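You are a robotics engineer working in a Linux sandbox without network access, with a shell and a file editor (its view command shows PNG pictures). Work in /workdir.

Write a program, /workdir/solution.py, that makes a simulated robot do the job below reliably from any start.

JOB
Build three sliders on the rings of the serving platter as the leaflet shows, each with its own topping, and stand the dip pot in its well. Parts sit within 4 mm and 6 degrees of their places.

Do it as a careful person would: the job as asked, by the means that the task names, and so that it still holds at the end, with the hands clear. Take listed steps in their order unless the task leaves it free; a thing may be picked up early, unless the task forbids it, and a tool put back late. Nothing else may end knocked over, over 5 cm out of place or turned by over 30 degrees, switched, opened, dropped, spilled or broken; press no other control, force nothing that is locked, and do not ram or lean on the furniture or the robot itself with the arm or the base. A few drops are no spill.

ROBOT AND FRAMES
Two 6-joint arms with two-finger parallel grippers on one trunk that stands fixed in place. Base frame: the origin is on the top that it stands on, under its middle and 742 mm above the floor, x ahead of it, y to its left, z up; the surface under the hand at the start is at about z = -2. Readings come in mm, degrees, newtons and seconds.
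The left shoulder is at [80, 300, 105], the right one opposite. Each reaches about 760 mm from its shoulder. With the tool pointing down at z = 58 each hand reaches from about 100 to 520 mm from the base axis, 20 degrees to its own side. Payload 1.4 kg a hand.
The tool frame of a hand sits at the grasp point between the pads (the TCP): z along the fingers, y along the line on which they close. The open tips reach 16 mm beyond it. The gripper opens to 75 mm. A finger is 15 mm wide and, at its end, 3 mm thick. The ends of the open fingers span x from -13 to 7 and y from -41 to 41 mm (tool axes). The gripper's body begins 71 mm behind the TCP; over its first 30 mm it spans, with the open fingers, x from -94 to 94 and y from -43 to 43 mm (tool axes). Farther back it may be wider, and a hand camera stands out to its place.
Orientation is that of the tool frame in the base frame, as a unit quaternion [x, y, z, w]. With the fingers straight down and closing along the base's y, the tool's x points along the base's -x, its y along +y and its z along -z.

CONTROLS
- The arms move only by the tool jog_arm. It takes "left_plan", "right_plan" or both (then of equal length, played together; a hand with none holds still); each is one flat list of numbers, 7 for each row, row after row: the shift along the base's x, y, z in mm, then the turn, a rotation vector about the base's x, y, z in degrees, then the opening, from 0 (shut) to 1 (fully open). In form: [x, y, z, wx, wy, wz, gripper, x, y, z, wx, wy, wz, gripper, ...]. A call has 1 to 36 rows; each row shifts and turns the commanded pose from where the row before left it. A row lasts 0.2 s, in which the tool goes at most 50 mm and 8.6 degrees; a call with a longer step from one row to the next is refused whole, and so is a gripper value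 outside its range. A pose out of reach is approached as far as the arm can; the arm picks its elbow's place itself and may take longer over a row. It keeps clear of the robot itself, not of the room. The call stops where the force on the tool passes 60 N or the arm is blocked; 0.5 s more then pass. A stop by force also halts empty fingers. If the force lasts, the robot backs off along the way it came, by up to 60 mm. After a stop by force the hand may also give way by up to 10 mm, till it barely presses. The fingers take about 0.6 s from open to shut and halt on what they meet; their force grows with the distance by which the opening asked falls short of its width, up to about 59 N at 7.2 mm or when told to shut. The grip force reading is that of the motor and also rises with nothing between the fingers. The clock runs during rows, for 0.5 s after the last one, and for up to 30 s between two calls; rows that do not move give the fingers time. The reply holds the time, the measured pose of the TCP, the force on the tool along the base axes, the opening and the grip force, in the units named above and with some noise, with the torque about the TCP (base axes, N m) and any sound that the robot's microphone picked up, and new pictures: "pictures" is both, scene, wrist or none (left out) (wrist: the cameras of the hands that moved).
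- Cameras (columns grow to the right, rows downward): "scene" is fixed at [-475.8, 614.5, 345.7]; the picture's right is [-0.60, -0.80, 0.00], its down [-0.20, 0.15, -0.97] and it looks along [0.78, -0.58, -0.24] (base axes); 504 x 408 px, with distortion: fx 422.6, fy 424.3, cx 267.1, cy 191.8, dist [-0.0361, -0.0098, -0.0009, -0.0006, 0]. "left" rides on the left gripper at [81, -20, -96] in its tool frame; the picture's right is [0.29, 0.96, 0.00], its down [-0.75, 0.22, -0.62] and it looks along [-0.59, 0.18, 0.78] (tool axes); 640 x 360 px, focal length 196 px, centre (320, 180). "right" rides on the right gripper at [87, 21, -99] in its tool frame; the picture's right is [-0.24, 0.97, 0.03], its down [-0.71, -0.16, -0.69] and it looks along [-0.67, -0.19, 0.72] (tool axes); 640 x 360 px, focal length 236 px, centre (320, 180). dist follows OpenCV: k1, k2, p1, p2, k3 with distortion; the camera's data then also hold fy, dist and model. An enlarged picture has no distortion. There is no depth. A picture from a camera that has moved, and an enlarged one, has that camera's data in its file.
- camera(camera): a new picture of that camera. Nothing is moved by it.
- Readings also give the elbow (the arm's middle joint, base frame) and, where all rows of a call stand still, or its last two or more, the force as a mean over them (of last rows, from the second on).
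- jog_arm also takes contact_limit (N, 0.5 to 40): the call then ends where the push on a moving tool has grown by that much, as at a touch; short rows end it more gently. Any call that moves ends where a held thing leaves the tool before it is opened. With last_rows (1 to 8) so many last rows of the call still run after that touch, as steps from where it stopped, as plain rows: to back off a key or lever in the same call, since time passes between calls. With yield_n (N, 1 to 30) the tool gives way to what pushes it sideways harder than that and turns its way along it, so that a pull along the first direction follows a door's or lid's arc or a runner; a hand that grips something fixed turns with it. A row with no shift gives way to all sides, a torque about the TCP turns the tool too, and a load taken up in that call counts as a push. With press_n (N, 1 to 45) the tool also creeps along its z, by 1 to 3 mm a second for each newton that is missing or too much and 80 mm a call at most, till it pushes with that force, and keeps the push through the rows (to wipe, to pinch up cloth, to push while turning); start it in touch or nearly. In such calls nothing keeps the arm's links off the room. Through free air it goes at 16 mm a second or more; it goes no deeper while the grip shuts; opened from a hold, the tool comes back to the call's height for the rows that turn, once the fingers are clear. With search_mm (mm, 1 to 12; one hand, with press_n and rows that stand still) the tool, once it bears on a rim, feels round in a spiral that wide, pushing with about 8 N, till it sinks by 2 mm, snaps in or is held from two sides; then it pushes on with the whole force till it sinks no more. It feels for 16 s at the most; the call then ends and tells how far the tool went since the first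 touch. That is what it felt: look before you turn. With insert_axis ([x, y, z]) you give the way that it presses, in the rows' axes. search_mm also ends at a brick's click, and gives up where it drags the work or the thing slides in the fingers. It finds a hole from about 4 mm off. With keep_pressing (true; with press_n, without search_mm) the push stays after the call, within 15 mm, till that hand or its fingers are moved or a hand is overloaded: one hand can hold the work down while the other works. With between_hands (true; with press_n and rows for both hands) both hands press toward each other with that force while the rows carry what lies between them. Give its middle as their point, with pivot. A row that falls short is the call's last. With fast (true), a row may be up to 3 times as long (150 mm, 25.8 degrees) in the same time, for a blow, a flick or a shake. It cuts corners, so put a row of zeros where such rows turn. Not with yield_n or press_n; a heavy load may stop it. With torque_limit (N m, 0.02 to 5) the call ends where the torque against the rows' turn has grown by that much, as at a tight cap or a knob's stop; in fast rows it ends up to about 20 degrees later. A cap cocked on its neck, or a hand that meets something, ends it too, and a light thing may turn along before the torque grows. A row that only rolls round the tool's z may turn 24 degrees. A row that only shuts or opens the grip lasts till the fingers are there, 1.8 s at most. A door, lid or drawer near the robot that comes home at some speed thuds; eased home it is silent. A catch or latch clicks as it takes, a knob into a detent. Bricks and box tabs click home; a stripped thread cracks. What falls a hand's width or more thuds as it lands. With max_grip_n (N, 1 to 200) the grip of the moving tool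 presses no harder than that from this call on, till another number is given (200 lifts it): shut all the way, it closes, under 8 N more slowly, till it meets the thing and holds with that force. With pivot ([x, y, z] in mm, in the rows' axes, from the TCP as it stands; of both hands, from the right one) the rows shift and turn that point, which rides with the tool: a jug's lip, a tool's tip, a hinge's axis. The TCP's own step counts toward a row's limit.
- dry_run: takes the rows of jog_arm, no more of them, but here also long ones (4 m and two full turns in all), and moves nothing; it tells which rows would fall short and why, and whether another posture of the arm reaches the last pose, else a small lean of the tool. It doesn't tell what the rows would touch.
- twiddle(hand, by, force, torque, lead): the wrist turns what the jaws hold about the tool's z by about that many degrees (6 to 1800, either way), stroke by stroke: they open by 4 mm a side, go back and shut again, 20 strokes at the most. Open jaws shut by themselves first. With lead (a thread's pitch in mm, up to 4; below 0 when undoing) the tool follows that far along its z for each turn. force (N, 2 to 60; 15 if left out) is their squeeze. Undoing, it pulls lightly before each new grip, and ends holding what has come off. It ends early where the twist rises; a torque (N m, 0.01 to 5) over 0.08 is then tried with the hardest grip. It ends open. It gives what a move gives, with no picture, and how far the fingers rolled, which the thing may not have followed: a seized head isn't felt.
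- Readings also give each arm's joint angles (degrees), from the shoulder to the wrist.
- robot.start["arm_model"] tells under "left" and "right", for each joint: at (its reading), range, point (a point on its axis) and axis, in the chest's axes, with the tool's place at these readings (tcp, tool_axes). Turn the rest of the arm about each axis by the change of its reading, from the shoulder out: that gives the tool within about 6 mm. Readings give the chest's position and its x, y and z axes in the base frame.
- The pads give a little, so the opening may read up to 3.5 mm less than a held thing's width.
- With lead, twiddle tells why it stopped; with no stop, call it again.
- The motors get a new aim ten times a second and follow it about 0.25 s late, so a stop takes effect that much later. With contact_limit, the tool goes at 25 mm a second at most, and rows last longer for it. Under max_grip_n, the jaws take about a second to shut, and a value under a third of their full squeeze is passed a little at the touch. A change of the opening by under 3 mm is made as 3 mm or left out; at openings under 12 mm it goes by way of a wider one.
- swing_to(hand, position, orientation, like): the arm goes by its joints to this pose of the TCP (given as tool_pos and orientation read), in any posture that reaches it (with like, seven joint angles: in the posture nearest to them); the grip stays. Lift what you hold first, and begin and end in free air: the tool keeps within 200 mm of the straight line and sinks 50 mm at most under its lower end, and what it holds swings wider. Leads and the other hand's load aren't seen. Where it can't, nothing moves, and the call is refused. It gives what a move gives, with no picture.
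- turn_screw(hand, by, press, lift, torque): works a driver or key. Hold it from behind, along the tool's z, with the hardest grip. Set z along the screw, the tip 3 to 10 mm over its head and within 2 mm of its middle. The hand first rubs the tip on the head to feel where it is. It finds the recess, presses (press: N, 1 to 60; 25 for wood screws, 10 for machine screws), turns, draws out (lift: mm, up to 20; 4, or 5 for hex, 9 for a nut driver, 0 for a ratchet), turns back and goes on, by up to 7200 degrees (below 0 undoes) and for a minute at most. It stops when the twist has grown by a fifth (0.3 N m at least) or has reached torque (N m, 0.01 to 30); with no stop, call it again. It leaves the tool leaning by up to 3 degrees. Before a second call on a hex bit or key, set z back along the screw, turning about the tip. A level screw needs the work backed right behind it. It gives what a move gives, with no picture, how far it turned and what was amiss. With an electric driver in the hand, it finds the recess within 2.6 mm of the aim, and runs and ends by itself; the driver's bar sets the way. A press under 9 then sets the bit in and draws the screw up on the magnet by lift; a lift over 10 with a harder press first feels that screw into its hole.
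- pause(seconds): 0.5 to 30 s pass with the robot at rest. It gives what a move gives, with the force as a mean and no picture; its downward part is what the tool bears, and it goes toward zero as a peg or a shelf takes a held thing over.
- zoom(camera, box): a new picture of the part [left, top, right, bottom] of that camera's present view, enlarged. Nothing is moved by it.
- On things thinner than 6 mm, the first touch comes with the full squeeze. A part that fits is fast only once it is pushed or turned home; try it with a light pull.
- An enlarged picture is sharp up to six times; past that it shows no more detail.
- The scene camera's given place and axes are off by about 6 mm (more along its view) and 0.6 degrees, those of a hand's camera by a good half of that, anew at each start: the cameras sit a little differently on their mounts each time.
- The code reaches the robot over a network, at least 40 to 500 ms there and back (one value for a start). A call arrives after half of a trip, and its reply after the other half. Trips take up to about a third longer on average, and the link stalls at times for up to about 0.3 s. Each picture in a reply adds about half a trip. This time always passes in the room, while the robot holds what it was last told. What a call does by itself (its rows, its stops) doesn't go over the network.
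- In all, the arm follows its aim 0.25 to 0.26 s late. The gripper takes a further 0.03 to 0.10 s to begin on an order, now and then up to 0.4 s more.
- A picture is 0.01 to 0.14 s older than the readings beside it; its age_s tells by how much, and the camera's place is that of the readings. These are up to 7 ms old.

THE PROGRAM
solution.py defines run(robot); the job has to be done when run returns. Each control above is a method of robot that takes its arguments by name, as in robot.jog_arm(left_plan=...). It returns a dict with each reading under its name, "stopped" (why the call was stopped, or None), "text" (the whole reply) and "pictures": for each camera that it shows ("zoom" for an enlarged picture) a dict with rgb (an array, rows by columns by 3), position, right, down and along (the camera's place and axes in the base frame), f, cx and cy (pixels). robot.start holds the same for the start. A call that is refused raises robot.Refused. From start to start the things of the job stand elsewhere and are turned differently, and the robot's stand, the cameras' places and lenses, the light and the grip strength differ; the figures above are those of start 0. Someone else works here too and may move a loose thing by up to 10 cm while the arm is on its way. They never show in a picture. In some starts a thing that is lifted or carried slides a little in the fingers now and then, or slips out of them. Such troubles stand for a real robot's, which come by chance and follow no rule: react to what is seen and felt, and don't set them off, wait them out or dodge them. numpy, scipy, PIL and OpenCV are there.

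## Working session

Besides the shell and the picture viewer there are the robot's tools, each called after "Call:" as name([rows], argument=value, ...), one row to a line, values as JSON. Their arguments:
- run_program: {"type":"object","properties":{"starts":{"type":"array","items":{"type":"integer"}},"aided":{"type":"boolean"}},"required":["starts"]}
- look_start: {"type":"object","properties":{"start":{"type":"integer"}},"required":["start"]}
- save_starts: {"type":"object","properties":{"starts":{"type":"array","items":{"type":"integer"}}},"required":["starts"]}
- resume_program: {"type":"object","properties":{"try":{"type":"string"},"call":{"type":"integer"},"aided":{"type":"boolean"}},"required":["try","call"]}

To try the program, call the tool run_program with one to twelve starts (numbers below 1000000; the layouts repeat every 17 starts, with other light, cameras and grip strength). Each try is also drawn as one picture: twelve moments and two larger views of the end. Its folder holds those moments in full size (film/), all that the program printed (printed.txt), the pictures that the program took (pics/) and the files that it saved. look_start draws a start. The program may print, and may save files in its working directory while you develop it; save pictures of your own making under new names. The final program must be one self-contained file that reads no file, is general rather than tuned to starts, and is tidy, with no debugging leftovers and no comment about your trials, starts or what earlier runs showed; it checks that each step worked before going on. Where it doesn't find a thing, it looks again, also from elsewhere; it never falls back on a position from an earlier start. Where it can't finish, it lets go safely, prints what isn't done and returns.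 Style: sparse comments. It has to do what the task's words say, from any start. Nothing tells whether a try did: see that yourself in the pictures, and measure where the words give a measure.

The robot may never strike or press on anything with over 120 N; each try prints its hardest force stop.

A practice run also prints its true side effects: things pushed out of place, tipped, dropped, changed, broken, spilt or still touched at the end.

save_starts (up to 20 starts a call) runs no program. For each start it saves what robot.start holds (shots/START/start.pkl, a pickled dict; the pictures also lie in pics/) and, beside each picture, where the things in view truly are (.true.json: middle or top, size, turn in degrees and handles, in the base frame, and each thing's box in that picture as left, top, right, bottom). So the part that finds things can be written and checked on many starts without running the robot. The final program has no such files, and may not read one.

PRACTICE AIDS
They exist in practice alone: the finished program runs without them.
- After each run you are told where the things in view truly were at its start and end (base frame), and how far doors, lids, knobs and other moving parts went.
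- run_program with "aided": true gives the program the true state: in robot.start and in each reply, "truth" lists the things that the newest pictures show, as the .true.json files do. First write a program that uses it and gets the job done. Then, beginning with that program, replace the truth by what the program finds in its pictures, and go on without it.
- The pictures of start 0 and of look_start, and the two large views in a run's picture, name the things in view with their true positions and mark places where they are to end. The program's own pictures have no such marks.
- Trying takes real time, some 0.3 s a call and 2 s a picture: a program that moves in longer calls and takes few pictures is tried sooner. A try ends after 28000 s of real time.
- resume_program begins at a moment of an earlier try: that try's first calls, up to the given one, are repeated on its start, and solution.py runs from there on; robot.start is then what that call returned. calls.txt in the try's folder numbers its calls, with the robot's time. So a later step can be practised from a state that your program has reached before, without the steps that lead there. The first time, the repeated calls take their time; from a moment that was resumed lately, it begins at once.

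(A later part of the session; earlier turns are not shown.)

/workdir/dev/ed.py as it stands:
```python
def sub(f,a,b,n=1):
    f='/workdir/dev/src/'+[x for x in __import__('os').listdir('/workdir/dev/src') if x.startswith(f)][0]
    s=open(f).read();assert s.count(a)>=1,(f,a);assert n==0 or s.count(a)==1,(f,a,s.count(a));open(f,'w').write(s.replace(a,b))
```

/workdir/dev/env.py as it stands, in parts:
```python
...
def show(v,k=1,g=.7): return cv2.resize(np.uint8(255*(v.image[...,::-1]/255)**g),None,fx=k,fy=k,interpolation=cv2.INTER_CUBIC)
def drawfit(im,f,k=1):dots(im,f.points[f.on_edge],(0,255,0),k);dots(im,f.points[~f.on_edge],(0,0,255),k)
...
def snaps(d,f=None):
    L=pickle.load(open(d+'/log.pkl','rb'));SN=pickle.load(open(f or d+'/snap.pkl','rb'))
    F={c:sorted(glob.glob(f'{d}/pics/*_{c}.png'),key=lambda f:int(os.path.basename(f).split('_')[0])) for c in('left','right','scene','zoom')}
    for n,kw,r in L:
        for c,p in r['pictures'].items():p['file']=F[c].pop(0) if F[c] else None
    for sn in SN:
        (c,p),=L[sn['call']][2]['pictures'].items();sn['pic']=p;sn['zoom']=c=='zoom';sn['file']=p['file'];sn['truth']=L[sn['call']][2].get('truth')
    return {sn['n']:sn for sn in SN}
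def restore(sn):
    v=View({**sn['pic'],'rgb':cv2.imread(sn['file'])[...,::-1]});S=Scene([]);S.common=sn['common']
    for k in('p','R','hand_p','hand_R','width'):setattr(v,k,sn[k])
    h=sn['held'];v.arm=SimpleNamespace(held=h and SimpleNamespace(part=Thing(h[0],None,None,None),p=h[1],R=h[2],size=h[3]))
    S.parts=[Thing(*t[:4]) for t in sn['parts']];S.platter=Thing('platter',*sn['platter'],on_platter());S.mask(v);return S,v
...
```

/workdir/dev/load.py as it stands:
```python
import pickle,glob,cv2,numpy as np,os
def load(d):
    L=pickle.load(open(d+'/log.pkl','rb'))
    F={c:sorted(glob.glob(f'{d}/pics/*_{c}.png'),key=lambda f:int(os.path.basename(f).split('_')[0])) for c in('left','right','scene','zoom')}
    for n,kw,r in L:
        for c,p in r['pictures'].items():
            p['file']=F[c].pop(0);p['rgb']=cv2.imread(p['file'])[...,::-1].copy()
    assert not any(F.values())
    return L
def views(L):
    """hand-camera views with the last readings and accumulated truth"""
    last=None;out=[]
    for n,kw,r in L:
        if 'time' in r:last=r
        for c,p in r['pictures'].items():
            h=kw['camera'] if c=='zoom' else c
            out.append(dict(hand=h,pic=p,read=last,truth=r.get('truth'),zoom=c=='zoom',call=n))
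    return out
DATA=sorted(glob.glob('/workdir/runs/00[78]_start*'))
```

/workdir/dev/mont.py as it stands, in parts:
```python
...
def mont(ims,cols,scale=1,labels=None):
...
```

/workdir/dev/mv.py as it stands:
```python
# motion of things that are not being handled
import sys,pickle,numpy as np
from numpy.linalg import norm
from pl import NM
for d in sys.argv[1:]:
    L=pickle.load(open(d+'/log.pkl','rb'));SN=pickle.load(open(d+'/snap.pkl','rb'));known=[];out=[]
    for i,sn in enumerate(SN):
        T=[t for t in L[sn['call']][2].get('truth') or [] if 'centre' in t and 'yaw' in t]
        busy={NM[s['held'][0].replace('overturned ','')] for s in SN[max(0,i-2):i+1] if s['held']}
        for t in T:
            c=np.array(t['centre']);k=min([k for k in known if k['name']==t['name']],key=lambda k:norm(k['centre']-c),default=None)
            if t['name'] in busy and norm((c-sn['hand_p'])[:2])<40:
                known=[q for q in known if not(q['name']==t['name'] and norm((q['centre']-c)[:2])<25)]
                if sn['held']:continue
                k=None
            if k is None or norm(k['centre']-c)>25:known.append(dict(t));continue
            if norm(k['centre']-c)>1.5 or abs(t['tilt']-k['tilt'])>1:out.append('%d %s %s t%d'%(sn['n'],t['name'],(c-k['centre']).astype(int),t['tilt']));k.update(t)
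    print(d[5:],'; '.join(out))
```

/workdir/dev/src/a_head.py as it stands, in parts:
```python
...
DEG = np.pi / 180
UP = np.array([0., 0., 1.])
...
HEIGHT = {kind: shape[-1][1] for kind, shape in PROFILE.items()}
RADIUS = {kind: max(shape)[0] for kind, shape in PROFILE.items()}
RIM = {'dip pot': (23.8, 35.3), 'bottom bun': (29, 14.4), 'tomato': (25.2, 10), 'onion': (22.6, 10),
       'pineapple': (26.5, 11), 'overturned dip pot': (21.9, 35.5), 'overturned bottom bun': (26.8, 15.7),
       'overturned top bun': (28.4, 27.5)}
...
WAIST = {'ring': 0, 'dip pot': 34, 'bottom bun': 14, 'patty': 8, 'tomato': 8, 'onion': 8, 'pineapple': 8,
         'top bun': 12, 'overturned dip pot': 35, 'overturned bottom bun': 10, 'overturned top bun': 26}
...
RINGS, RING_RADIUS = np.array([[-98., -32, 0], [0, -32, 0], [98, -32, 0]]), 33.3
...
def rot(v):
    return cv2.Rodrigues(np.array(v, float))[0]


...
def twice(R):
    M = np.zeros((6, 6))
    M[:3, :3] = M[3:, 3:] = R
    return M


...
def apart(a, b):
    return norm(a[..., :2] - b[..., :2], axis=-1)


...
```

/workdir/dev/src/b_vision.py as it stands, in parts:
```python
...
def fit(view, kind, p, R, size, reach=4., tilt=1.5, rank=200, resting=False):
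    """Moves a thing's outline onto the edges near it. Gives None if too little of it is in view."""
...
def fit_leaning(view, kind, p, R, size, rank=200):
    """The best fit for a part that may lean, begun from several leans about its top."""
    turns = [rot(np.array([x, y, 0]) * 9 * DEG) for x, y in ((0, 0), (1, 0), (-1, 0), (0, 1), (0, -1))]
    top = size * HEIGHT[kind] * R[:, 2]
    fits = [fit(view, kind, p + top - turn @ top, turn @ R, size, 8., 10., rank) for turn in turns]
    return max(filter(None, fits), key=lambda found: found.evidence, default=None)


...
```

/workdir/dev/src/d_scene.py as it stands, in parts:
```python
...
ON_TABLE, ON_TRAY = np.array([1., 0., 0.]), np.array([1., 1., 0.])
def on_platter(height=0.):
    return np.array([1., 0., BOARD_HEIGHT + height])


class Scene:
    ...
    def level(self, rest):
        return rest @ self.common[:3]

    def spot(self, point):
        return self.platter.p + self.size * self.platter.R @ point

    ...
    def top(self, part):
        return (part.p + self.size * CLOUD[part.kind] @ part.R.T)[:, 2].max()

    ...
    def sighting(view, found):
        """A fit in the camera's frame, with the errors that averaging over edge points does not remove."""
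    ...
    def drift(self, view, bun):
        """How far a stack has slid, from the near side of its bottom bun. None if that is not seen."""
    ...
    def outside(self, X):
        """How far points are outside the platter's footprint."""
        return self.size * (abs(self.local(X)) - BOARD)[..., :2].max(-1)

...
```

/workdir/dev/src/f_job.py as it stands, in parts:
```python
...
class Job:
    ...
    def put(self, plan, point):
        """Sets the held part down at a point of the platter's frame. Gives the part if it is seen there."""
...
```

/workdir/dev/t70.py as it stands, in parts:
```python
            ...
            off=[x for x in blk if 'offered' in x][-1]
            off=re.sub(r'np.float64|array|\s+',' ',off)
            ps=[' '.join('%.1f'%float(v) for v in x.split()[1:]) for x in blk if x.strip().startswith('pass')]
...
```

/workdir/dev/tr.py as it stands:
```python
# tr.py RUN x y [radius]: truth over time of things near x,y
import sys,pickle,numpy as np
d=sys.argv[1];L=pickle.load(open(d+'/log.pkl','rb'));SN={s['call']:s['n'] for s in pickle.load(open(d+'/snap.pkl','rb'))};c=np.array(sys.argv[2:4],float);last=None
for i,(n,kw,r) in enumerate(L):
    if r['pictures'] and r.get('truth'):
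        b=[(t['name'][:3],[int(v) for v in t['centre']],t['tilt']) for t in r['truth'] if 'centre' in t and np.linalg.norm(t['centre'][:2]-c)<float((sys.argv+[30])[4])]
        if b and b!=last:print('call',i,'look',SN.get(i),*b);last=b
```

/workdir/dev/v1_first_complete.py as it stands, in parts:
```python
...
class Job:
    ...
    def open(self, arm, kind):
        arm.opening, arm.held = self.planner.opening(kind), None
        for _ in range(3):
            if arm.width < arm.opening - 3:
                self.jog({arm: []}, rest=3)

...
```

```bash
cd /workdir && export OMP_NUM_THREADS=1 && cat > dev/t72.py <<'EOF'
# calls a..b of a run in short
import sys,pickle,numpy as np
d,a,b=sys.argv[1],int(sys.argv[2]),int(sys.argv[3]);L=pickle.load(open(d+'/log.pkl','rb'));SN={s['call']:s['n'] for s in pickle.load(open(d+'/snap.pkl','rb'))}
for i in range(a,b+1):
    nm,kw,r=L[i];arm=[k[:-5] for k in kw if k.endswith('_plan')]
    if not arm:print(i,nm,SN.get(i));continue
    h=arm[0];p=np.array(r[h+'_tool_pos'])
    print(i,h[0],p,r[h+'_grip_width'],'F',r[h+'_ft_force'],np.reshape(kw[h+'_plan'],(-1,7))[:,:3].sum(0).round(1),[(t['name'][:3],t['centre'],t['tilt']) for t in r.get('truth') or [] if 'centre' in t and t['name'].split()[-1] in('bun','patty','slice','pot') and np.linalg.norm(t['centre']-p)<50])
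EOF
python3 dev/t72.py runs/044_start362 284 294; n=$(grep -n "offered 99" runs/044_start362/out.txt | cut -d: -f1); sed -n "$((n+5)),$((n+32))p" runs/044_start362/out.txt | cut -c1-130; python3 dev/t72.py runs/044_start374 756 763; python3 dev/t72.py runs/044_start373 306 316;  n=$(grep -n "inspect 116" runs/044_start373/out.txt | cut -d: -f1); sed -n "$((n-10)),$((n+10))p" runs/044_start373/out.txt | sed 's/np.float64//g;s/array//g'| cut -c1-150
```

```text
284 l [191.1 346.3  37.2] 43.8 F [-1.2, -1.6, -0.2] [ 0.9  0.  -1.1] [('bot', [189.0, 341.0, 24.0], 3)]
285 l [191.7 346.   29.7] 43.8 F [-1.4, -0.6, -1.1] [ 0.1 -0.4 -8. ] [('bot', [189.0, 341.0, 17.0], 7)]
286 l [191.8 346.4  25.2] 43.8 F [-1.2, -1.7, 0.5] [ 0.7  0.5 -4.4] [('bot', [190.0, 341.0, 13.0], 6)]
287 l [192.2 346.   24.6] 43.8 F [-2.6, -0.1, 0.7] [ 1.2  0.6 -1.3] [('bot', [190.0, 341.0, 13.0], 6)]
288 l [192.5 346.5  24.3] 43.8 F [-2.0, -1.9, 0.4] [ 1.1  1.  -0.8] [('bot', [190.0, 341.0, 13.0], 6)]
289 l [192.8 347.1  23.7] 43.8 F [-1.3, -1.8, 1.4] [ 1.   0.7 -0.8] [('bot', [190.0, 341.0, 13.0], 5)]
290 l [193.5 347.3  23.5] 43.8 F [-2.1, -0.7, 3.2] [ 1.   0.3 -0.6] [('bot', [191.0, 341.0, 13.0], 5)]
291 l [190.5 345.5  25.1] 67.8 F [-2.6, -1.1, 3.3] [0. 0. 0.] [('bot', [192.0, 336.0, 11.0], 0)]
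292 l [197.6 349.8  52.3] 67.8 F [0.4, -1.1, -1.7] [-0.  -0.3 32.1] [('bot', [192.0, 336.0, 11.0], 0)]
293 camera 107
294 zoom 108
   width bottom bun -11.6
   held [-0.1 -0.5 19. ] raw [ 1.7 -0.1 -0.4] along 1.4 [-0. -0.  0.] 43.8
   held [-0.1 -0.5 18.1] raw [-0.1 -0.1  0.1] along 0.0 [0. 0. 0.] 43.8
      travel [ 207.5 -403.3  145. ] [ 2.4 -0.2 -0.6] 74.8
   held [-0.1 -0.5 18.2] raw [-0.3 -0.1  0.6] along 0.3 [-0.  -0.1 -0. ] 43.8
      travel [176.6 345.6  57. ] [-0.4 -0.7  0.6] 43.8
   look 103 ['pat', 'top', 'pat'] absent [] [ 0.3 -0.4  0. ] 0.9548
   held [-0.1 -0.5 18.2] raw [-0.2  0.1  0.2] along -0.1 [-0. -0. -0.] 43.8
   look 105 ['pat', 'top', 'pat'] absent [] [ 0.1 -0.4  0.1] 0.9546
   held [-0.2 -0.5 18.2] raw [ 0.1  0.  -0.1] along 0.0 [-0. -0. -0.] 43.8
      settle [-1.1 -0.9  7.8]
      settle [-0.9 -0.   3.5]
      settle [-0.1  0.4  2.1]
      settle [-0.1  0.4 14.9]
      settle [-0.7 -0.5  8. ]
      settle [-1.2 -0.6  3.9]
      settle [-1.1 -1.   3.5]
      settle [-1.  -0.7  3.4]
      settle [-1.  -0.3  2.9]
      settle [-0.3 -0.1  2.7]
   look 107 ['pat', 'pat', 'top', 'pat'] absent [] [-0.3  1.7 -0.6] 0.9549
   inspect 108 bottom bun True [ 1.6 -2.6  1.2] [-0.3  1.9 -0.7]
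   placed bottom bun (array([-240.5,  212.4,  -12.6]), array([ 0., -0.]))
PLAN bottom bun [ 98. -32.   0.] left [178.5 342.9   6.9] tilt 0 turn 40 cost 1.7 None
      travel [177.5 341.2  62.4] [-1.4  0.2  1.2] 67.8
   look 109 ['pat', 'top', 'pat'] absent [] [-0.4  1.1 -0.6] 0.9551
   inspect 110 bottom bun True [ 0.4 -0.2  0.1] [-0.7  1.2 -0.5]
   inspect 111 bottom bun True [ 0.3 -0.5 -0. ] [-0.4  0.7  0.1]
756 zoom 288
757 r [ 275.8 -277.4   30.3] 47.5 F [-2.1, -1.2, 0.4] [-1.2 -0.8 -3.8] [('ses', [269.0, -280.0, 26.0], 13)]
758 r [ 273.9 -278.2   23.5] 47.5 F [-0.9, 0.3, 4.2] [-0.  -0.2 -8. ] [('ses', [267.0, -280.0, 19.0], 11)]
759 r [ 274.3 -278.    23. ] 47.5 F [2.1, 0.6, 11.4] [ 2.2  0.7 -4.2] [('ses', [267.0, -280.0, 19.0], 10)]
760 r [ 275.3 -277.2   22.4] 47.3 F [5.7, 1.6, 18.9] [ 2.   0.5 -4. ] [('ses', [268.0, -280.0, 20.0], 9)]
761 r [ 272.6 -278.9   26.2] 66.4 F [0.4, 0.9, -0.1] [0. 0. 0.] [('ses', [263.0, -276.0, 14.0], 0)]
762 r [ 282.  -278.    55.3] 66.4 F [0.5, 0.6, -0.8] [ 0.4 -0.1 44.1] [('ses', [263.0, -276.0, 14.0], 0)]
763 r [ 272.7 -278.6   72.1] 66.4 F [1.1, -1.2, -0.4] [-9. -1. 15.] []
306 camera 113
307 zoom 114
308 r [212.   75.7  53.4] 70.7 F [1.9, 2.3, 1.1] [ -2.8  -1.1 -18.8] [('bot', [232.0, 59.0, 20.0], 180)]
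309 zoom 115
310 r [211.3  69.9  42. ] 70.7 F [0.8, 0.9, 6.3] [  2.2   0.9 -12. ] [('bot', [232.0, 59.0, 20.0], 180)]
311 zoom 116
312 r [215.   74.5  41.6] 70.7 F [-1.7, -5.0, 7.9] [ 4.5  6.2 -2.4] [('bot', [234.0, 63.0, 20.0], 180)]
313 r [215.8  78.3  41.2] 70.3 F [-2.2, -6.1, 10.5] [ 1.5  2.4 -2.5] [('bot', [235.0, 66.0, 20.0], 180)]
314 r [216.3  77.8  40.6] 70.3 F [-3.5, -5.1, 15.5] [ 0.7 -1.3 -2.2] [('bot', [235.0, 66.0, 20.0], 180)]
315 r [216.2  77.4  40.1] 70.3 F [-2.6, -1.5, 21.9] [ 0.3 -0.7 -2.7] [('bot', [235.0, 66.0, 20.0], 180)]
316 r [223.1  86.   67.8] 70.7 F [-0.8, -1.1, -1.3] [ 0.5 -0.7 35.8] []
      travel [217.9  58.8  68. ] [-1.5 -0.5 -0.5] 70.7
      travel [207.5 403.1 145. ] [0.4 1.8 0.8] 70.7
      travel [215.2  56.7  69.3] [-1.1  0.   2.9] 70.7
   look 113 ['pla'] absent [] [0.6 0.1 0.2] 1.011
   rest [ 1.  0. 18.] ((0.8), ([-1.2,  0.7,  0.8])) ((0.97), ([-0.2,  2.1, -0.9]), ([-3.5, -3.7]))
   inspect 114 overturned bottom bun True [-0.2  0.4  0.1] [0.6 0.  0.1]
   rest [ 1.  0. 18.] ((0.79), ([-0.5,  0.9, -1.2])) ((0.79), ([-0.7,  0.7, -0.9]), ([ 0.9, -0. ]))
   inspect 115 overturned bottom bun True [-0.2  0.2  0.1] [ 0.3 -0.2 -0.1]
      settle [-1.3 -1.1  2.2]
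   rest [ 1.  0. 18.] ((0.78), ([ 1.1,  0.7, -2. ])) ((0.77), ([ 1.1,  0.6, -2. ]), ([0.1, 0.2]))
   inspect 116 overturned bottom bun True [ 0.1  0.2 -0.2] [-0.5 -0.2  0. ]
      settle [-5.2 -7.2  6.4]
      settle [-1.5 -2.4  5.9]
      settle [-0.7  1.3  5.5]
      settle [-0.3  0.7  5. ]
      settle [-0.4  0.3  4.5]
PLAN bottom bun [  0. -32.   0.] right [220.8  57.5  14.5] tilt 0 turn -40 cost -2.2 [-37.6 259.7 -13.7]
      travel [215.9  54.8  72.1] [ 6.5  9.1 -8.8] 70.7
      travel [215.9  54.8  72.1] [ 2.1 -0.  -0.4] 70.7
      travel [209.9  56.3  70.1] [-0.2 -0.9  1. ] 70.7
   shifted patty [-3.2 -5.4 -3.9] 375
```

```bash
cd /workdir && export OMP_NUM_THREADS=1 && cat > dev/t73.py <<'EOF'
# overturned parts lying, in close views: leaning fit and flat fit
from env import *
ims=[];lab=[];want=sys.argv[1];O=[]
for d in sys.argv[2:]:
    SN=snaps(d)
    for n,sn in SN.items():
        if not sn['file'] or not sn['zoom'] or sn['held']: continue
        if not any(t[0]==want and t[1][2]<100 for t in sn['parts']):continue
        S,v=restore(sn);t=[t for t in S.parts if t.kind==want][0]
        T=[x for x in sn['truth'] if x.get('tilt',0)>140 and 'centre' in x]
        f=fit_leaning(v,want,t.p,np.eye(3),S.size,v.rank[t])
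        on_tray = any((abs((t.p - np.array(x['centre'])) @ rot(x['yaw']*DEG*UP)) - np.array(x['size'])/2)[:2].max() < 0 for x in sn['truth'] if 'tray' in x['name'])
        z=S.level(on_platter() if S.outside(t.p)<0 else ON_TRAY if on_tray else ON_TABLE)
        g=fit(v,want,np.r_[t.p[:2],z],np.eye(3),S.size,14.,.3,v.rank[t],True)
        if not f or not g:continue
        e=(v.p-f.p)*[1,1,0];e/=norm(e)
        O.append([f.match,f.R[:,2]@e/DEG,f.p[2]-z,g.match,g.p[2]-z,180-T[0]['tilt'] if T else 0])
        im=show(v,1);drawfit(im,f,1);c=f.points.mean(0)
        ims.append(cv2.getRectSubPix(im,(266,250),tuple(map(float,c))));lab.append(f'{d[-3:]} {n} {O[-1][1]:.0f}/{O[-1][5]} z{O[-1][2]:.0f} m{f.match:.2f} f{g.match:.2f}')
print(len(O),np.mean(O,0),np.std(O,0))
k=max(1,len(ims)//18+1)
cv2.imwrite('dev/m1.png',mont(ims[::k],6,1,lab[::k]))
EOF
python3 dev/t73.py 'overturned dip pot' runs/042* runs/044*;python3 dev/t73.py 'overturned top bun' runs/042* runs/044*; cp dev/m1.png dev/m2.png; python3 dev/t73.py 'overturned bottom bun' runs/042* runs/044*
```

```text
33 [ 0.89  0.27 -0.33  0.89 -0.6   0.  ] [0.11 2.37 1.82 0.14 0.84 0.  ]
29 [ 0.95  5.07 -0.26  0.76  0.03  7.03] [0.04 7.01 0.71 0.2  1.37 7.81]
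50 [ 0.94  3.33 -1.78  0.83 -1.02  0.  ] [0.08 1.77 2.12 0.08 0.86 0.  ]
```

View /workdir/dev/m1.png

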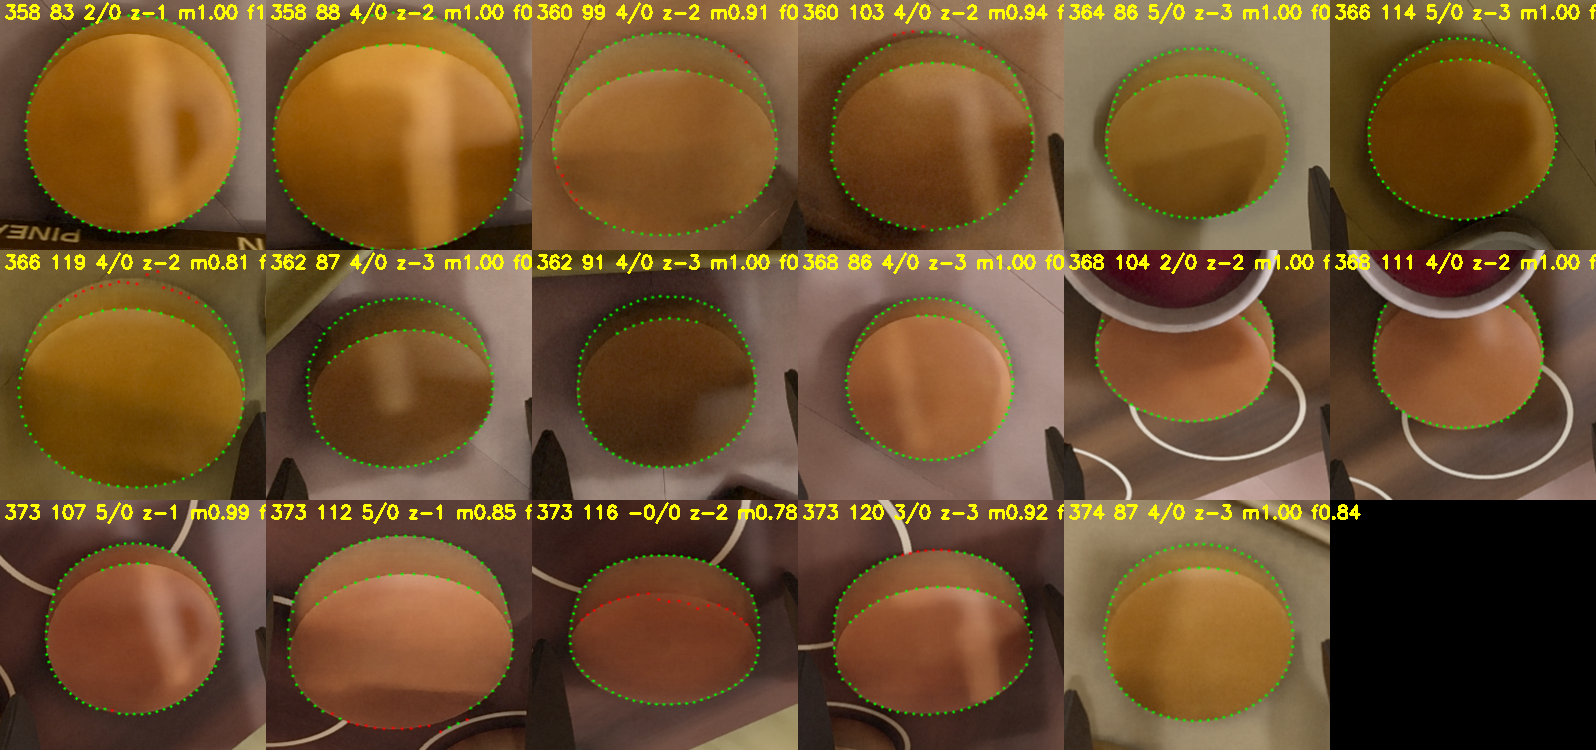

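```bash
cd /workdir && export OMP_NUM_THREADS=1 && sed -i 's/^ims=\[\];lab=\[\];want=sys.argv\[1\];O=\[\]/&\nexec(os.environ.get("X",""))/' dev/t73.py && for x in "(27.8,15.6)" "(28.3,15.2)" "(28.6,14.8)"; do X="RIM[want]=$x" python3 dev/t73.py 'overturned bottom bun' runs/042* runs/044*; done; X="del RIM[want]" python3 dev/t73.py 'overturned bottom bun' runs/042* runs/044*;  X="del RIM[want]" python3 dev/t73.py 'overturned dip pot' runs/042* runs/044*; a=$(grep -n "inspect 86" runs/044_start368/out.txt | cut -d: -f1); b=$(grep -n "offered 116" runs/044_start368/out.txt | cut -d: -f1); sed -n "$a,${b}p" runs/044_start368/out.txt | grep -v "travel\|offered\|rest\|look\|pass" | sed 's/np.float64//g;s/array//g'| cut -c1-125
```

```text
50 [ 0.97  1.74 -1.38  0.96 -1.    0.  ] [0.05 0.83 2.02 0.08 0.79 0.  ]
50 [ 0.97  0.42 -1.04  0.97 -1.08  0.  ] [0.04 0.7  1.96 0.05 0.71 0.  ]
50 [ 0.97 -0.52 -0.75  0.97 -1.14  0.  ] [0.05 0.73 1.91 0.05 0.7  0.  ]
50 [ 0.98  0.3  -0.96  0.97 -1.1   0.  ] [0.05 1.54 1.99 0.06 0.71 0.  ]
33 [ 0.92 -0.69 -0.59  0.9  -0.66  0.  ] [0.09 2.32 1.87 0.13 0.85 0.  ]
   inspect 86 overturned bottom bun True [ 1.2  2.2 -5.5] [-0.2 -0.5  0.2]
   inspect 87 overturned bottom bun True [0.5 0.1 0.1] [-0.6 -0.1 -0. ]
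      settle [ 1.1 -1.5  1.5]
   inspect 88 overturned bottom bun True [ 0.1  0.1 -0.4] [-0.1 -0.1  0.1]
      settle [1.1 0.7 8.9]
      settle [-0.   0.5  3.3]
      settle [ 0.1 -0.   3. ]
      settle [ 0.1 -0.7  1.1]
   width overturned bottom bun 2.8
   held [-1.3  0.5 19.2] raw [-1.2 -0.9  1.2] along -0.7 [-0.   0.1  0. ] 57.1
   held [-2.1  0.5 19.3] raw [2.6 0.2 9.3] along 10.6 [-0.1 -0.1  0. ] 51.0
   slid
   giver [286.6   0.7 219.7] [-0.1 -1.   0. ] 47.5
   width bottom bun -54.3
   !! lift first 11.129819159929704 54.27330139737122
   placed bottom bun None
   found overturned bottom bun [207.1 118.7  20.8] [-0.1  0.1  1. ]
   !! doubt dip pot [184.   71.4  11.8]
PLAN dip pot [49. 45. -6.] right [207.1 118.7  20.8] tilt 20 turn 0 cost -1.4 [ -97.  -307.9  -13.9]
   inspect 104 overturned bottom bun True [ 0.  -0.6 -3.6] [-0.1 -0.2 -0.4]
   inspect 105 overturned bottom bun True [0.2 0.1 0. ] [-0.3 -0.1 -0. ]
      settle [ 1.4 -1.2  4.2]
   inspect 106 overturned bottom bun False [ 0.  0. -0.] [0. 0. 0.]
   found overturned bottom bun [205.9 119.5  26.2] [ 0.  -0.1  1. ]
PLAN dip pot [49. 45. -6.] right [205.9 119.5  26.2] tilt 10 turn 0 cost -2.9 [ -96.8 -307.7  -13.7]
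   inspect 111 overturned bottom bun True [ 1.  -1.3 -9.1] [ 0.6 -0.4  0.1]
   inspect 112 overturned bottom bun True [ 0.1  0.2 -0.1] [-0.1 -0.2  0. ]
      settle [-3.1 -3.1  1.8]
      settle [-1.  -0.3  2.5]
   inspect 113 overturned bottom bun True [ 0.4 -0.  -0.1] [-0.9  0.1 -0. ]
      settle [-1.  -0.2  4. ]
      settle [0.5 0.4 3.3]
      settle [0.7 1.6 3.7]
      settle [0.5 1.2 3.5]
      settle [-0.2 -2.6  0.4]
      settle [-0.2 -1.7  0.9]
   width overturned bottom bun -4.9
   held part not seen 49.4
   held [-1.9  0.5 19.6] raw [0. 0. 0.] along 0.0 [0. 0. 0.] 49.4
   held [-1.9  0.5 19.6] raw [-0.5  0.1  2. ] along 1.1 [-0.  0.  0.] 49.4
   giver [287.1   0.6 219.8] [ 0. -1.  0.] 49.4
```

```bash
cd /workdir && export OMP_NUM_THREADS=1 && sed -i "s/'overturned bottom bun': (26.8, 15.7)/'overturned bottom bun': (28.3, 15.2)/" dev/src/a_head.py && python3 dev/mv.py runs/044_start368 runs/044_start362 | cut -c1-160; grep "^PLAN\|placed\|drift\|doubt" runs/044_start368/out.txt | sed 's/np.float64//g;s/array//g;s/), (.*//' | sed -n '24,200p' | awk '/^PLAN/{printf "\n%s", substr($0,6,90);next}{gsub(/ +/," ");printf " |%s", substr($0,1,38)}' | cut -c1-230; echo;  grep "^PLAN\|placed\|drift\|doubt" runs/044_start362/out.txt | sed 's/np.float64//g;s/array//g;s/), (.*//' | awk '/^PLAN/{printf "\n%s", substr($0,6,90);next}{gsub(/ +/," ");printf " |%s", substr($0,1,38)}' | grep "\[ 9" | cut -c1-230
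```

```text
044_start368 116 bottom bun [6 7 1] t90
044_start362 107 bottom bun [ 2 -8  0] t0; 107 fried patty [ 2 -7  0] t0; 107 sesame top bun [ 5 -4  0] t0; 107 bottom bun [ 3 -7  0] t0; 107 fried patty [ 4 -6
 | drift [-0.2 0.5 0. ] 0.7 | placed patty (([-0.2, 0.4, -0. ]
patty [ -0.2 -31.1  16. ] left [331.8 432.8   5.2] tilt 0 turn 0 cost 0.0 None | drift [-0.4 1. 0. ] 0.1 | placed patty (([-0.2, 0.9, -0. ]
patty [-98.2 -30.8  16. ] left [329.3 514.5   5.3] tilt 0 turn 20 cost 0.2 None | drift None 0.8 | placed patty (([-0.2, 0.4, -0.1]
tomato [-98.1 -31.8  30. ] right [ 259.1 -221.4    5.3] tilt 28 turn -20 cost 4.2 None | drift [0. 3.9 0. ] 0.2 | !! doubt bottom bun [305.3 171.7 18.1 | !! doubt patty [304.6 173.6 33. ] | placed tomato (([-0.2, 0. , -0.1]
bottom bun [-98. -32.   0.] left [304.5 170.1  46.1] tilt 0 turn 0 cost 0.7 [-112.   45.   | placed bottom bun (([-13.2, 70.7, -0.
bottom bun [-98. -32.   0.] left [304.6 173.6  33. ] tilt 0 turn 0 cost 1.0 [-25.  45.   0 | placed bottom bun (([67.5, 71.9, -0. 
bottom bun [-98. -32.   0.] left [305.3 171.7  18.1] tilt 0 turn 0 cost 0.0 None | placed bottom bun (([-0.2, 0.7, -0.1]
patty [-98.1 -31.6  16. ] left [251.2  87.1  18.5] tilt 0 turn 0 cost 0.0 None | !! doubt bottom bun [304.6 169.5 18.5
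bottom bun [-98. -32.   0.] left [304.6 169.5  18.5] tilt 0 turn 0 cost 0.0 None | placed bottom bun (([-0.4, 0.8, -0.1]
patty [-98.2 -31.6  16. ] left [251.2  87.1  18.5] tilt 0 turn 0 cost 0.0 None | drift [1.1 1. 0. ] 1.6 | placed patty (([-1.7, 0.4, -0.1]
pineapple [ 97.9 -31.9  30. ] right [ 273.2 -129.7    6. ] tilt 20 turn 0 cost 2.1 None | drift [-0.5 1. 0. ] 2.0 | placed pineapple (([ 1.3, 1.5, -0. ]
onion [ -0.1 -31.6  30. ] right [ 292.7 -292.8    6. ] tilt 20 turn 0 cost 2.0 None | drift [-0.4 0.9 0. ] 1.4 | placed onion (([-1.3, -0.4, -0. ]
tomato [-98.9 -31.8  30. ] left [330.2 103.2  18.6] tilt 0 turn 0 cost 0.0 None | drift [1.2 0.9 0. ] 1.1 | placed tomato (([-1.7, -0.4, -0. ]
INJECT flip top bun 0 [284.5 332.4   5.9] [-109.8 -206.8  -13.7]
INJECT done
top bun [ 98.7 -31.2  41. ] left [279.9 332.9   8.5] tilt 0 turn -20 cost -2.8 [ 28.1 370. | placed top bun (([-66.2, 376.1, -50.4
top bun [ 98.7 -31.2  41. ] right [ 259.9 -220.9    6.1] tilt 20 turn -20 cost 2.3 None | drift [-0.5 0.6 0. ] 0.3 | placed top bun (([ 0.9, 0.6, -0. ]
top bun [ -0.7 -32.2  40. ] right [ 383.2 -125.6    5.8] tilt 20 turn 30 cost 2.5 None | drift [-0.4 1.1 0. ] 1.3 | placed top bun (([-1.2, -1.4, -0. ]
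top bun [-98.9 -32.2  40. ] right [ 398.8 -193.8    5.8] tilt 28 turn 0 cost 4.0 None | drift [0. 3.9 0. ] 0.6 | !! doubt bottom bun [304.6 173.7 18.6 | !! doubt patty [305.8 174.3 33.5] | !! doubt tomato [305.7 175.1 46.6] | plac
bottom bun [-98. -32.   0.] left [304.6 170.3  55.9] tilt 0 turn 0 cost 0.7 [-112.   45.   | placed bottom bun (([-12.8, 71.3, 0. 
bottom bun [-98. -32.   0.] left [305.7 175.1  46.6] tilt 0 turn 0 cost 1.5 [-25.  45.   0 | placed bottom bun (([68., 72., 0.]
bottom bun [-98. -32.   0.] left [305.8 174.3  33.5] tilt 0 turn 0 cost 1.8 [-165.8 -216.4 | placed bottom bun (([ -64.1, -173. , 
bottom bun [-98. -32.   0.] left [304.6 173.7  18.6] tilt 0 turn -10 cost 0.4 None | placed bottom bun (([-0.3, 0.5, -0. ]
patty [-98.2 -31.8  16. ] left [334.6 352.6   5.7] tilt 0 turn 0 cost 0.0 None | !! doubt bottom bun [304.5 170.2 18.6
bottom bun [-98. -32.   0.] left [304.5 170.2  18.6] tilt 0 turn -20 cost 0.4 None | placed bottom bun (([-1.5, -0.5, -0. 
patty [-98.8 -32.3  16. ] left [334.9 353.    5.8] tilt 0 turn 0 cost 0.0 None | placed patty None
patty [-98.8 -32.3  16. ] left [343.5 355.4   4.7] tilt 0 turn 0 cost 0.0 None | drift None 1.3 | placed patty (([-1.9, -0.9, -0. ]
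tomato [-99.  -32.5  30. ] left [250.7  87.1  18.8] tilt 0 turn 30 cost 0.4 None | !! doubt patty [305.7 171.7 33.7]
patty [-98.8 -32.3  16. ] left [305.7 171.7  33.7] tilt 0 turn 0 cost 0.0 None | placed patty (([-2. , -0.9, -0. ]
tomato [-99.  -32.5  30. ] left [250.6  87.3  18.7] tilt 0 turn 30 cost 0.4 None | drift None 0.9 | placed tomato (([-1.4, -1.3, -0. ]
top bun [-98.7 -32.7  40. ] left [330.  102.9  18.7] tilt 0 turn 0 cost 0.0 None | drift None 1.1 | placed top bun (([-1.7, -0.3, -0. ]

bottom bun [ 98. -32.   0.] right [371.4 -52.5  -5.2] tilt 10 turn 30 cost -0.6 [-156.6  1
bottom bun [ 98. -32.   0.] right [371.5 -55.2  -1.5] tilt 0 turn 70 cost 0.9 [-156.6  192 | placed bottom bun (([-240.5, 212.4, -
bottom bun [ 98. -32.   0.] left [178.5 342.9   6.9] tilt 0 turn 40 cost 1.7 None | placed bottom bun (([ 1.1, -0.3, 0.1]
patty [ 98.6 -32.1  16. ] left [289.9 363.4   7. ] tilt 0 turn 0 cost 0.0 None | drift [-0.4 0.6 0. ] 1.2 | placed patty (([ 1.6, -0.8, 0. ]
pineapple [ 99.  -32.5  30. ] right [ 247.4 -159.6    7.2] tilt 10 turn 0 cost 0.5 None | drift [-0.3 -0.3 0. ] 1.0 | placed pineapple (([ 1.1, 0.5, -0. ]
top bun [ 98.6 -31.7  41. ] left [399.6 391.5   7.6] tilt 10 turn -10 cost 0.6 None | drift [-0. 0. 0.] 2.2 | placed top bun (([-1.5, 0.5, 0. ]
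top bun [ 98.6 -31.7  41. ] left [311.2  52.6  59.8] tilt 0 turn 0 cost 0.0 None | drift [-0. 0.5 0. ] 1.0 | placed top bun (([-0.4, 0.2, 0. ]
```

```bash
cd /workdir && export OMP_NUM_THREADS=1 && grep -l "drift" dev/t*.py; cat > dev/t74.py <<'EOF'
# drift views: all stack checks in runs, against the truth
from env import *
def cases(dirs):
  for d in dirs:
    if not os.path.exists(d+'/log.pkl'):continue
    L=pickle.load(open(d+'/log.pkl','rb'));SN=snaps(d)
    F=sorted(glob.glob(f'{d}/pics/*_zoom.png'),key=lambda f:int(os.path.basename(f).split('_')[0]));Z=[i for i,l in enumerate(L) if l[0]=='zoom'];F=dict(zip(Z,F))
    for n,sn in SN.items():
        c=sn['call']+1
        if sn['zoom'] and not sn['held'] and c in F and n+1 not in SN and n-2 in SN and SN[n-2]['held']:
            s2={**sn,'pic':L[c][2]['pictures']['zoom'],'file':F[c]};S,v=restore(s2);top=S.parts[-1]
            bun=[t for t in S.parts if t.kind=='bottom bun' and apart(t.p,top.p)<25]
            if not bun:continue
            bun=bun[0];T=SN[n-1]['truth'];tr=None
            if T:
                P=[t for t in T if t['name'].startswith('serv')]
                if P:
                    P=P[0];Q=rot(P['yaw']*DEG*UP);s=P['size'][0]/300
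                    c=[S.spot((np.array(t['centre'])-P['centre'])@Q/s)-bun.p for t in T if t['name'].startswith('bott')]
                    tr=min(c,key=norm)[:2] if c else None
                    if tr is not None and norm(tr)>15:tr=None
            yield d,n,S,v,bun,tr
if __name__=='__main__':
    ims=[];lab=[];E=[];none=0
    for d,n,S,v,bun,tr in cases(sys.argv[1:]):
        dr=S.drift(v,bun);el=np.degrees(np.arctan2((v.p-bun.p)[2],apart(v.p,bun.p)))
        none+=dr is None
        if dr is not None and tr is not None:E.append(norm(dr[:2]-tr))
        if dr is not None and (norm(dr)>1.8 or tr is not None and norm(dr[:2]-tr)>2.2):
            f=fit(v,'stack',bun.p,bun.R,S.size,4.,.3,resting=True);g=fit(v,'stack',bun.p,bun.R,S.size,8.,.3,resting=True)
            print(d[-12:],n,dr,tr,'el %.0f'%el,'m %.2f %.2f'%(f.match,g.match),f.p-bun.p,g.p-bun.p,'shown %.2f'%f.shown)
            f=f if f.match>.55 else g
            im=show(v,2);drawfit(im,f,2);ims.append(cv2.getRectSubPix(im,(400,300),tuple(map(float,f.points.mean(0)*2))));lab.append(f'{d[-3:]} {n}')
    print(len(E),none,np.percentile(E,[50,90,99]))
    cv2.imwrite('dev/m1.png',mont(ims[:12],4,1,lab))
EOF
python3 dev/t74.py runs/035* runs/036* runs/042* runs/044*
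```

```text
036_start361 176 [1.42 0.63 0.  ] [-0.99  0.21] el 51 m 0.99 0.99 [-0.02 -0.92  2.44] [-0.03 -0.93  2.46] shown 1.00
036_start372 162 [0.93 3.24 0.  ] [1.46 3.03] el 51 m 0.99 0.99 [0.75 3.   0.34] [0.73 2.98 0.39] shown 1.00
044_start368 218 [0.02 3.9  0.  ] [-0.85  1.93] el 46 m 0.92 0.92 [-1.73  1.51  2.8 ] [-1.74  1.49  2.84] shown 1.00
044_start368 390 [0.03 3.89 0.  ] [-0.39  1.46] el 51 m 0.86 0.86 [-2.37  0.48  4.71] [-2.39  0.46  4.76] shown 1.00
044_start373 227 [0.54 1.84 0.  ] [-0.34 -1.26] el 67 m 0.95 0.95 [-0.28  0.74  2.96] [-0.29  0.72  3.04] shown 1.00
044_start373 240 [-0.01 -2.28  0.  ] [-0.41 -3.2 ] el 65 m 0.99 0.99 [-0.7  -1.37  2.32] [-0.72 -1.36  2.38] shown 1.00
044_start373 296 [0.26 1.61 0.  ] [-0.74 -0.82] el 68 m 0.95 0.95 [-0.07  1.15  1.33] [-0.08  1.15  1.36] shown 1.00
044_start373 322 [1.41 1.66 0.  ] [0.78 1.69] el 56 m 0.95 0.95 [0.43 0.9  1.74] [0.41 0.89 1.77] shown 1.00
171 4 [0.8  1.44 2.51]
```

View /workdir/dev/m1.png

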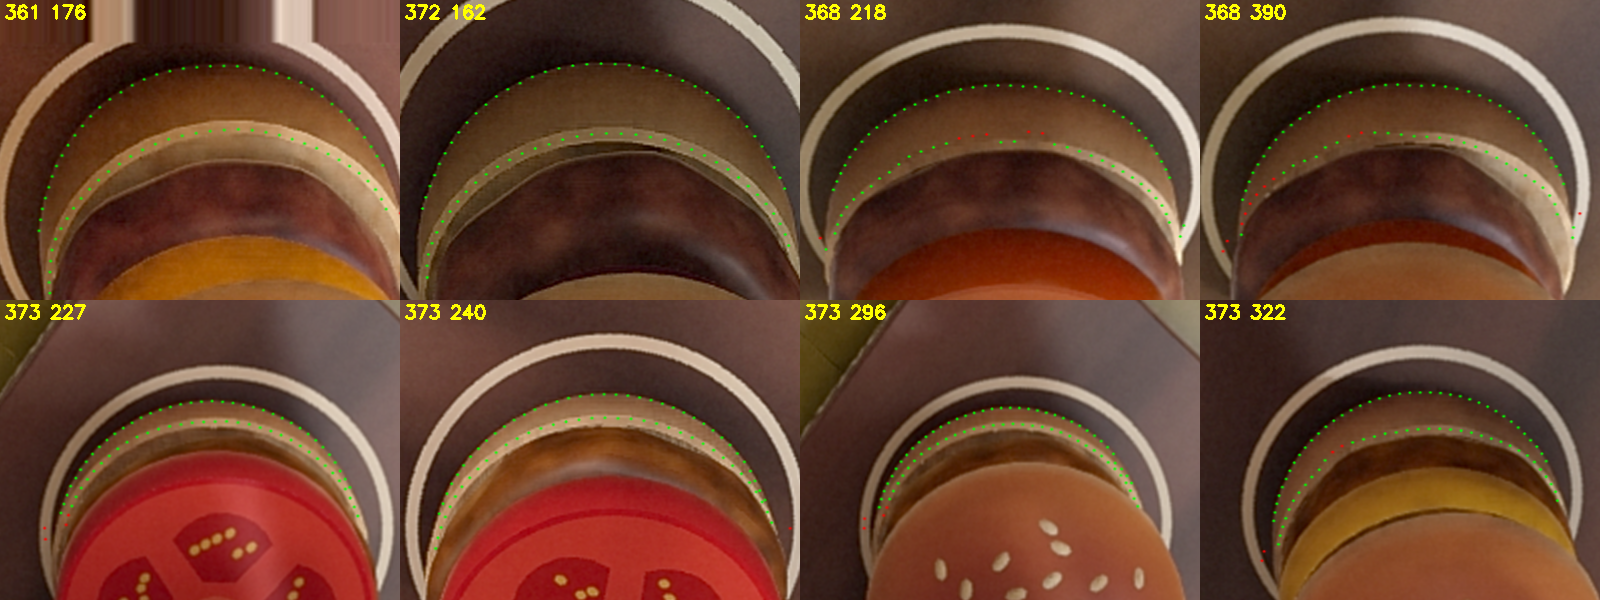

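```bash
cd /workdir && export OMP_NUM_THREADS=1 && cat > dev/t75.py <<'EOF'
from t74 import *
A=[]
for d,n,S,v,bun,tr in cases(sys.argv[1:]):
    dr=S.drift(v,bun)
    if dr is None or tr is None:continue
    c=min((S.spot(r) for r in RINGS),key=lambda c:apart(c,bun.p));f=fit(v,'ring',c,np.eye(3),S.size,3.,.3,0,True)
    if not f:continue
    e=(v.p-c)*[1,1,0];e/=norm(e);M=np.array([e,np.cross(UP,e)])[:,:2].T
    ray=f.p+20*e-v.p;ro=(f.p-c-ray*(f.p-c)[2]/ray[2])[:2]
    g=fit(v,'stack',bun.p,bun.R,S.size,4.,.3,resting=True);alt=[]
    for k in(0,10,20,28):
        ray=g.p+8*UP+k*e-v.p;alt.append(((g.p-bun.p-ray*(g.p-bun.p)[2]/ray[2])[:2])@M[:,0])
    A.append(np.r_[tr@M,dr[:2]@M,ro@M,alt,(g.p-bun.p)[2]])
    if norm(dr)>1.8:print(d[-3:],n,A[-1])
A=np.array(A);print(len(A),A.mean(0),A.std(0))
for k in range(4):
    x=A[:,6+k]-A[:,0];print(k,x.mean(),x.std(),(x-A[:,4]).mean(),(x-A[:,4]).std())
EOF
python3 dev/t75.py runs/035* runs/036* runs/042* runs/044*; python3 dev/tr.py runs/044_start368 302 166 8 | grep -o "call [0-9]* look [0-9]*\|('bot', \[[^)]*)" | paste -sd' ' | sed 's/call/\ncall/g' | awk '{k=$6 $7 $8; if(k!=p && k!=""){print;p=k}}' | head -20
```

```text
372 162 [-3.31 -0.61 -3.16 -1.17 -0.49 -0.16 -3.16 -3.14 -3.12 -3.1   0.34]
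368 218 [-1.06 -1.83 -3.16 -2.29  0.19 -0.11 -3.16 -2.92 -2.68 -2.49  2.8 ]
368 390 [-0.96 -1.17 -3.17 -2.25  0.23 -0.16 -3.17 -2.84 -2.5  -2.24  4.71]
373 240 [-2.29  2.27 -1.81  1.4   0.42 -0.3  -1.81 -1.67 -1.52 -1.41  2.32]
373 322 [-1.65 -0.87 -2.13 -0.46 -0.92 -0.19 -2.13 -2.03 -1.93 -1.84  1.74]
167 [-0.05  0.06 -0.32  0.03 -0.08 -0.01 -0.32 -0.2  -0.09 -0.    1.72] [0.81 0.66 0.7  0.55 0.31 0.19 0.7  0.66 0.63 0.63 1.83]
0 -0.26416219943426994 0.7374439774530355 -0.1834194373298997 0.6860335035837721
1 -0.1524953301673537 0.6966347786678583 -0.07175256806298343 0.6364853379197875
2 -0.04082846090043739 0.673387703922988 0.03991430120393285 0.6051940124550983
3 0.048505034513095645 0.66871331116877 0.12924779661746588 0.5953003135853283
call 443 look 162 ('bot', [302, 165, 42], 0) 
call 446 look 164 ('bot', [298, 167, 33], 1) 
call 447 look 165 ('bot', [299, 166, 33], 0) 
call 453 look 166 ('bot', [301, 165, 23], 0) 
call 609 look 236 ('bot', [301, 164, 23], 0) 
call 638 look 249 ('bot', [302, 163, 39], 0) 
call 640 look 250 ('bot', [301, 166, 43], 0) 
call 643 look 252 ('bot', [299, 167, 35], 0) 
call 651 look 254 ('bot', [301, 166, 23], 0) 
call 1018 look 408 ('bot', [300, 166, 23], 0) 
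call 1088 look 436 ('bot', [299, 170, 23], 0) 
call 1090 look 437 ('bot', [298, 171, 41], 0) 
call 1092 look 438 ('bot', [304, 165, 44], 0) 
call 1095 look 440 ('bot', [301, 167, 33], 1) 
call 1101 look 442 ('bot', [301, 166, 23], 0) 
```

```bash
cd /workdir && export OMP_NUM_THREADS=1 && cat > /tmp/e4.py <<'EOF'
import sys; sys.path.insert(0,'/workdir/dev')
from ed import sub
sub('d', """                ray = found.p + HEIGHT[bun.kind] / 2 * UP - view.p
""", """                ray = found.p + HEIGHT[bun.kind] / 2 * UP - view.p
                ray[:2] *= 1 - 0.9 * RADIUS[bun.kind] / norm(ray[:2])
""")
EOF
python3 /tmp/e4.py; cat > dev/t76.py <<'EOF'
# refit parts just after they were put; compare with the truth
from env import *
NM={'bottom bun':'bot','patty':'fri','tomato':'tom','onion':'oni','pineapple':'pin','top bun':'ses'}
def load(dirs):
  C=[]
  for d in dirs:
    if not os.path.exists(d+'/log.pkl'):continue
    SN=snaps(d)
    for n,sn in SN.items():
        if sn['zoom'] and sn['file'] and not sn['held'] and n-1 in SN and not SN[n-1]['held'] and n-2 in SN and SN[n-2]['held'] and SN[n-1]['truth']:
            kind,p,R,rest,seen=sn['parts'][-1];T=SN[n-1]['truth'];P=[t for t in T if t['name'].startswith('serv')]
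            if kind not in NM or not P or not seen:continue
            P=P[0];Q=rot(P['yaw']*DEG*UP);s=P['size'][0]/300;pp,pR=sn['platter'];z=sn['common'][2]
            c=[pp+z*pR@((np.array(t['centre'])-P['centre'])@Q/s) for t in T if t['name'][:3]==NM[kind]]
            c=min(c,key=lambda c:apart(c,p),default=None)
            if c is None or apart(c,p)>8 or min(apart((p-pp)@pR/z,RINGS))>8:continue
            C.append((d,n,{**sn,'truth':None},c))
  return C
if __name__=='__main__':
    C=load(sys.argv[1:]);pickle.dump(C,open('/tmp/put.pkl','wb'));print(len(C))
EOF
python3 dev/t76.py runs/03[0-6]* runs/042* runs/044*; cat > dev/t77.py <<'EOF'
from env import *
exec(os.environ.get('X',''))
C=pickle.load(open('/tmp/put.pkl','rb'));A={};W=[]
for d,n,sn,c in C:
    if sn['parts'][-1][0] not in sys.argv[1:]:continue
    S,v=restore(sn);t=S.parts[-1];p0=sn['pre'][2][-1][1]
    f=fit(v,t.kind,p0,np.eye(3),S.size,8.,.3,v.rank[t],True)
    W6=twice(v.R)@S.sighting(v,f).weight@twice(v.R.T) if 0 else None
    ray=f.p+WAIST[t.kind]*UP-v.p;q=f.p-ray*(f.p-p0)[2]/ray[2]
    e=(v.p-q)*[1,1,0];e/=norm(e);M=np.array([e,np.cross(UP,e)]).T
    x=np.r_[(q-c)@M,(t.p-c)@M,(f.p-p0)[2],f.match,((f.p-c)@M)[0]];A.setdefault(t.kind,[]).append(x)
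    im=show(v,2);drawfit(im,f,2);W.append((abs(x[0]),cv2.resize(cv2.getRectSubPix(im,(480,480),tuple(map(float,f.points.mean(0)*2))),(320,320),interpolation=cv2.INTER_AREA),f'{d[-3:]} {n} e{x[0]:.1f} z{x[4]:.1f}'))
for k,x in A.items():x=np.array(x);print(k,len(x),x.mean(0),x.std(0),np.percentile(x[:,0],[0,2,10,50,90,98,100]),'corr z',np.corrcoef(x[:,0],x[:,4])[0,1].round(2))
W.sort(key=lambda w:-w[0]);cv2.imwrite('dev/m1.png',mont([w[1] for w in W[:10]],5,1,[w[2] for w in W]))
EOF
python3 dev/t77.py tomato onion pineapple 'bottom bun'; python3 dev/t77.py patty 'top bun'
```

```text
548
bottom bun 130 [-0.04 -0.16  0.02 -0.15 -0.15  0.99 -0.15] [0.6  0.64 0.69 0.65 0.45 0.04 0.62] [-1.53 -1.26 -0.86 -0.11  0.72  1.09  1.5 ] corr z -0.13
pineapple 42 [ 0.1  -0.06  0.51 -0.14  0.64  0.97  0.58] [0.61 0.52 0.78 0.5  0.58 0.03 0.77] [-1.   -0.97 -0.64  0.04  0.83  1.34  1.78] corr z 0.16
tomato 53 [-0.26 -0.11  0.69 -0.29  0.7   0.92  0.3 ] [0.72 0.62 0.92 0.62 0.55 0.08 0.83] [-3.01 -1.34 -1.1  -0.35  0.57  0.97  1.01] corr z -0.07
onion 43 [-0.06 -0.11  0.26 -0.19 -0.26  0.98 -0.32] [0.55 0.54 0.57 0.53 0.41 0.02 0.52] [-1.21 -0.86 -0.68 -0.19  0.64  0.93  1.51] corr z -0.33
patty 139 [ 0.2  -0.06  0.16 -0.05  0.22  0.99  0.35] [0.69 0.57 0.9  0.57 0.69 0.02 0.72] [-1.53 -1.11 -0.67  0.26  1.2   1.56  1.81] corr z -0.28
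top bun 141 [ 0.23 -0.14  0.68 -0.21  0.59  0.98  0.64] [0.7  0.64 1.01 0.65 0.63 0.02 0.73] [-2.42 -1.49 -0.56  0.24  1.09  1.61  1.68] corr z -0.19
```

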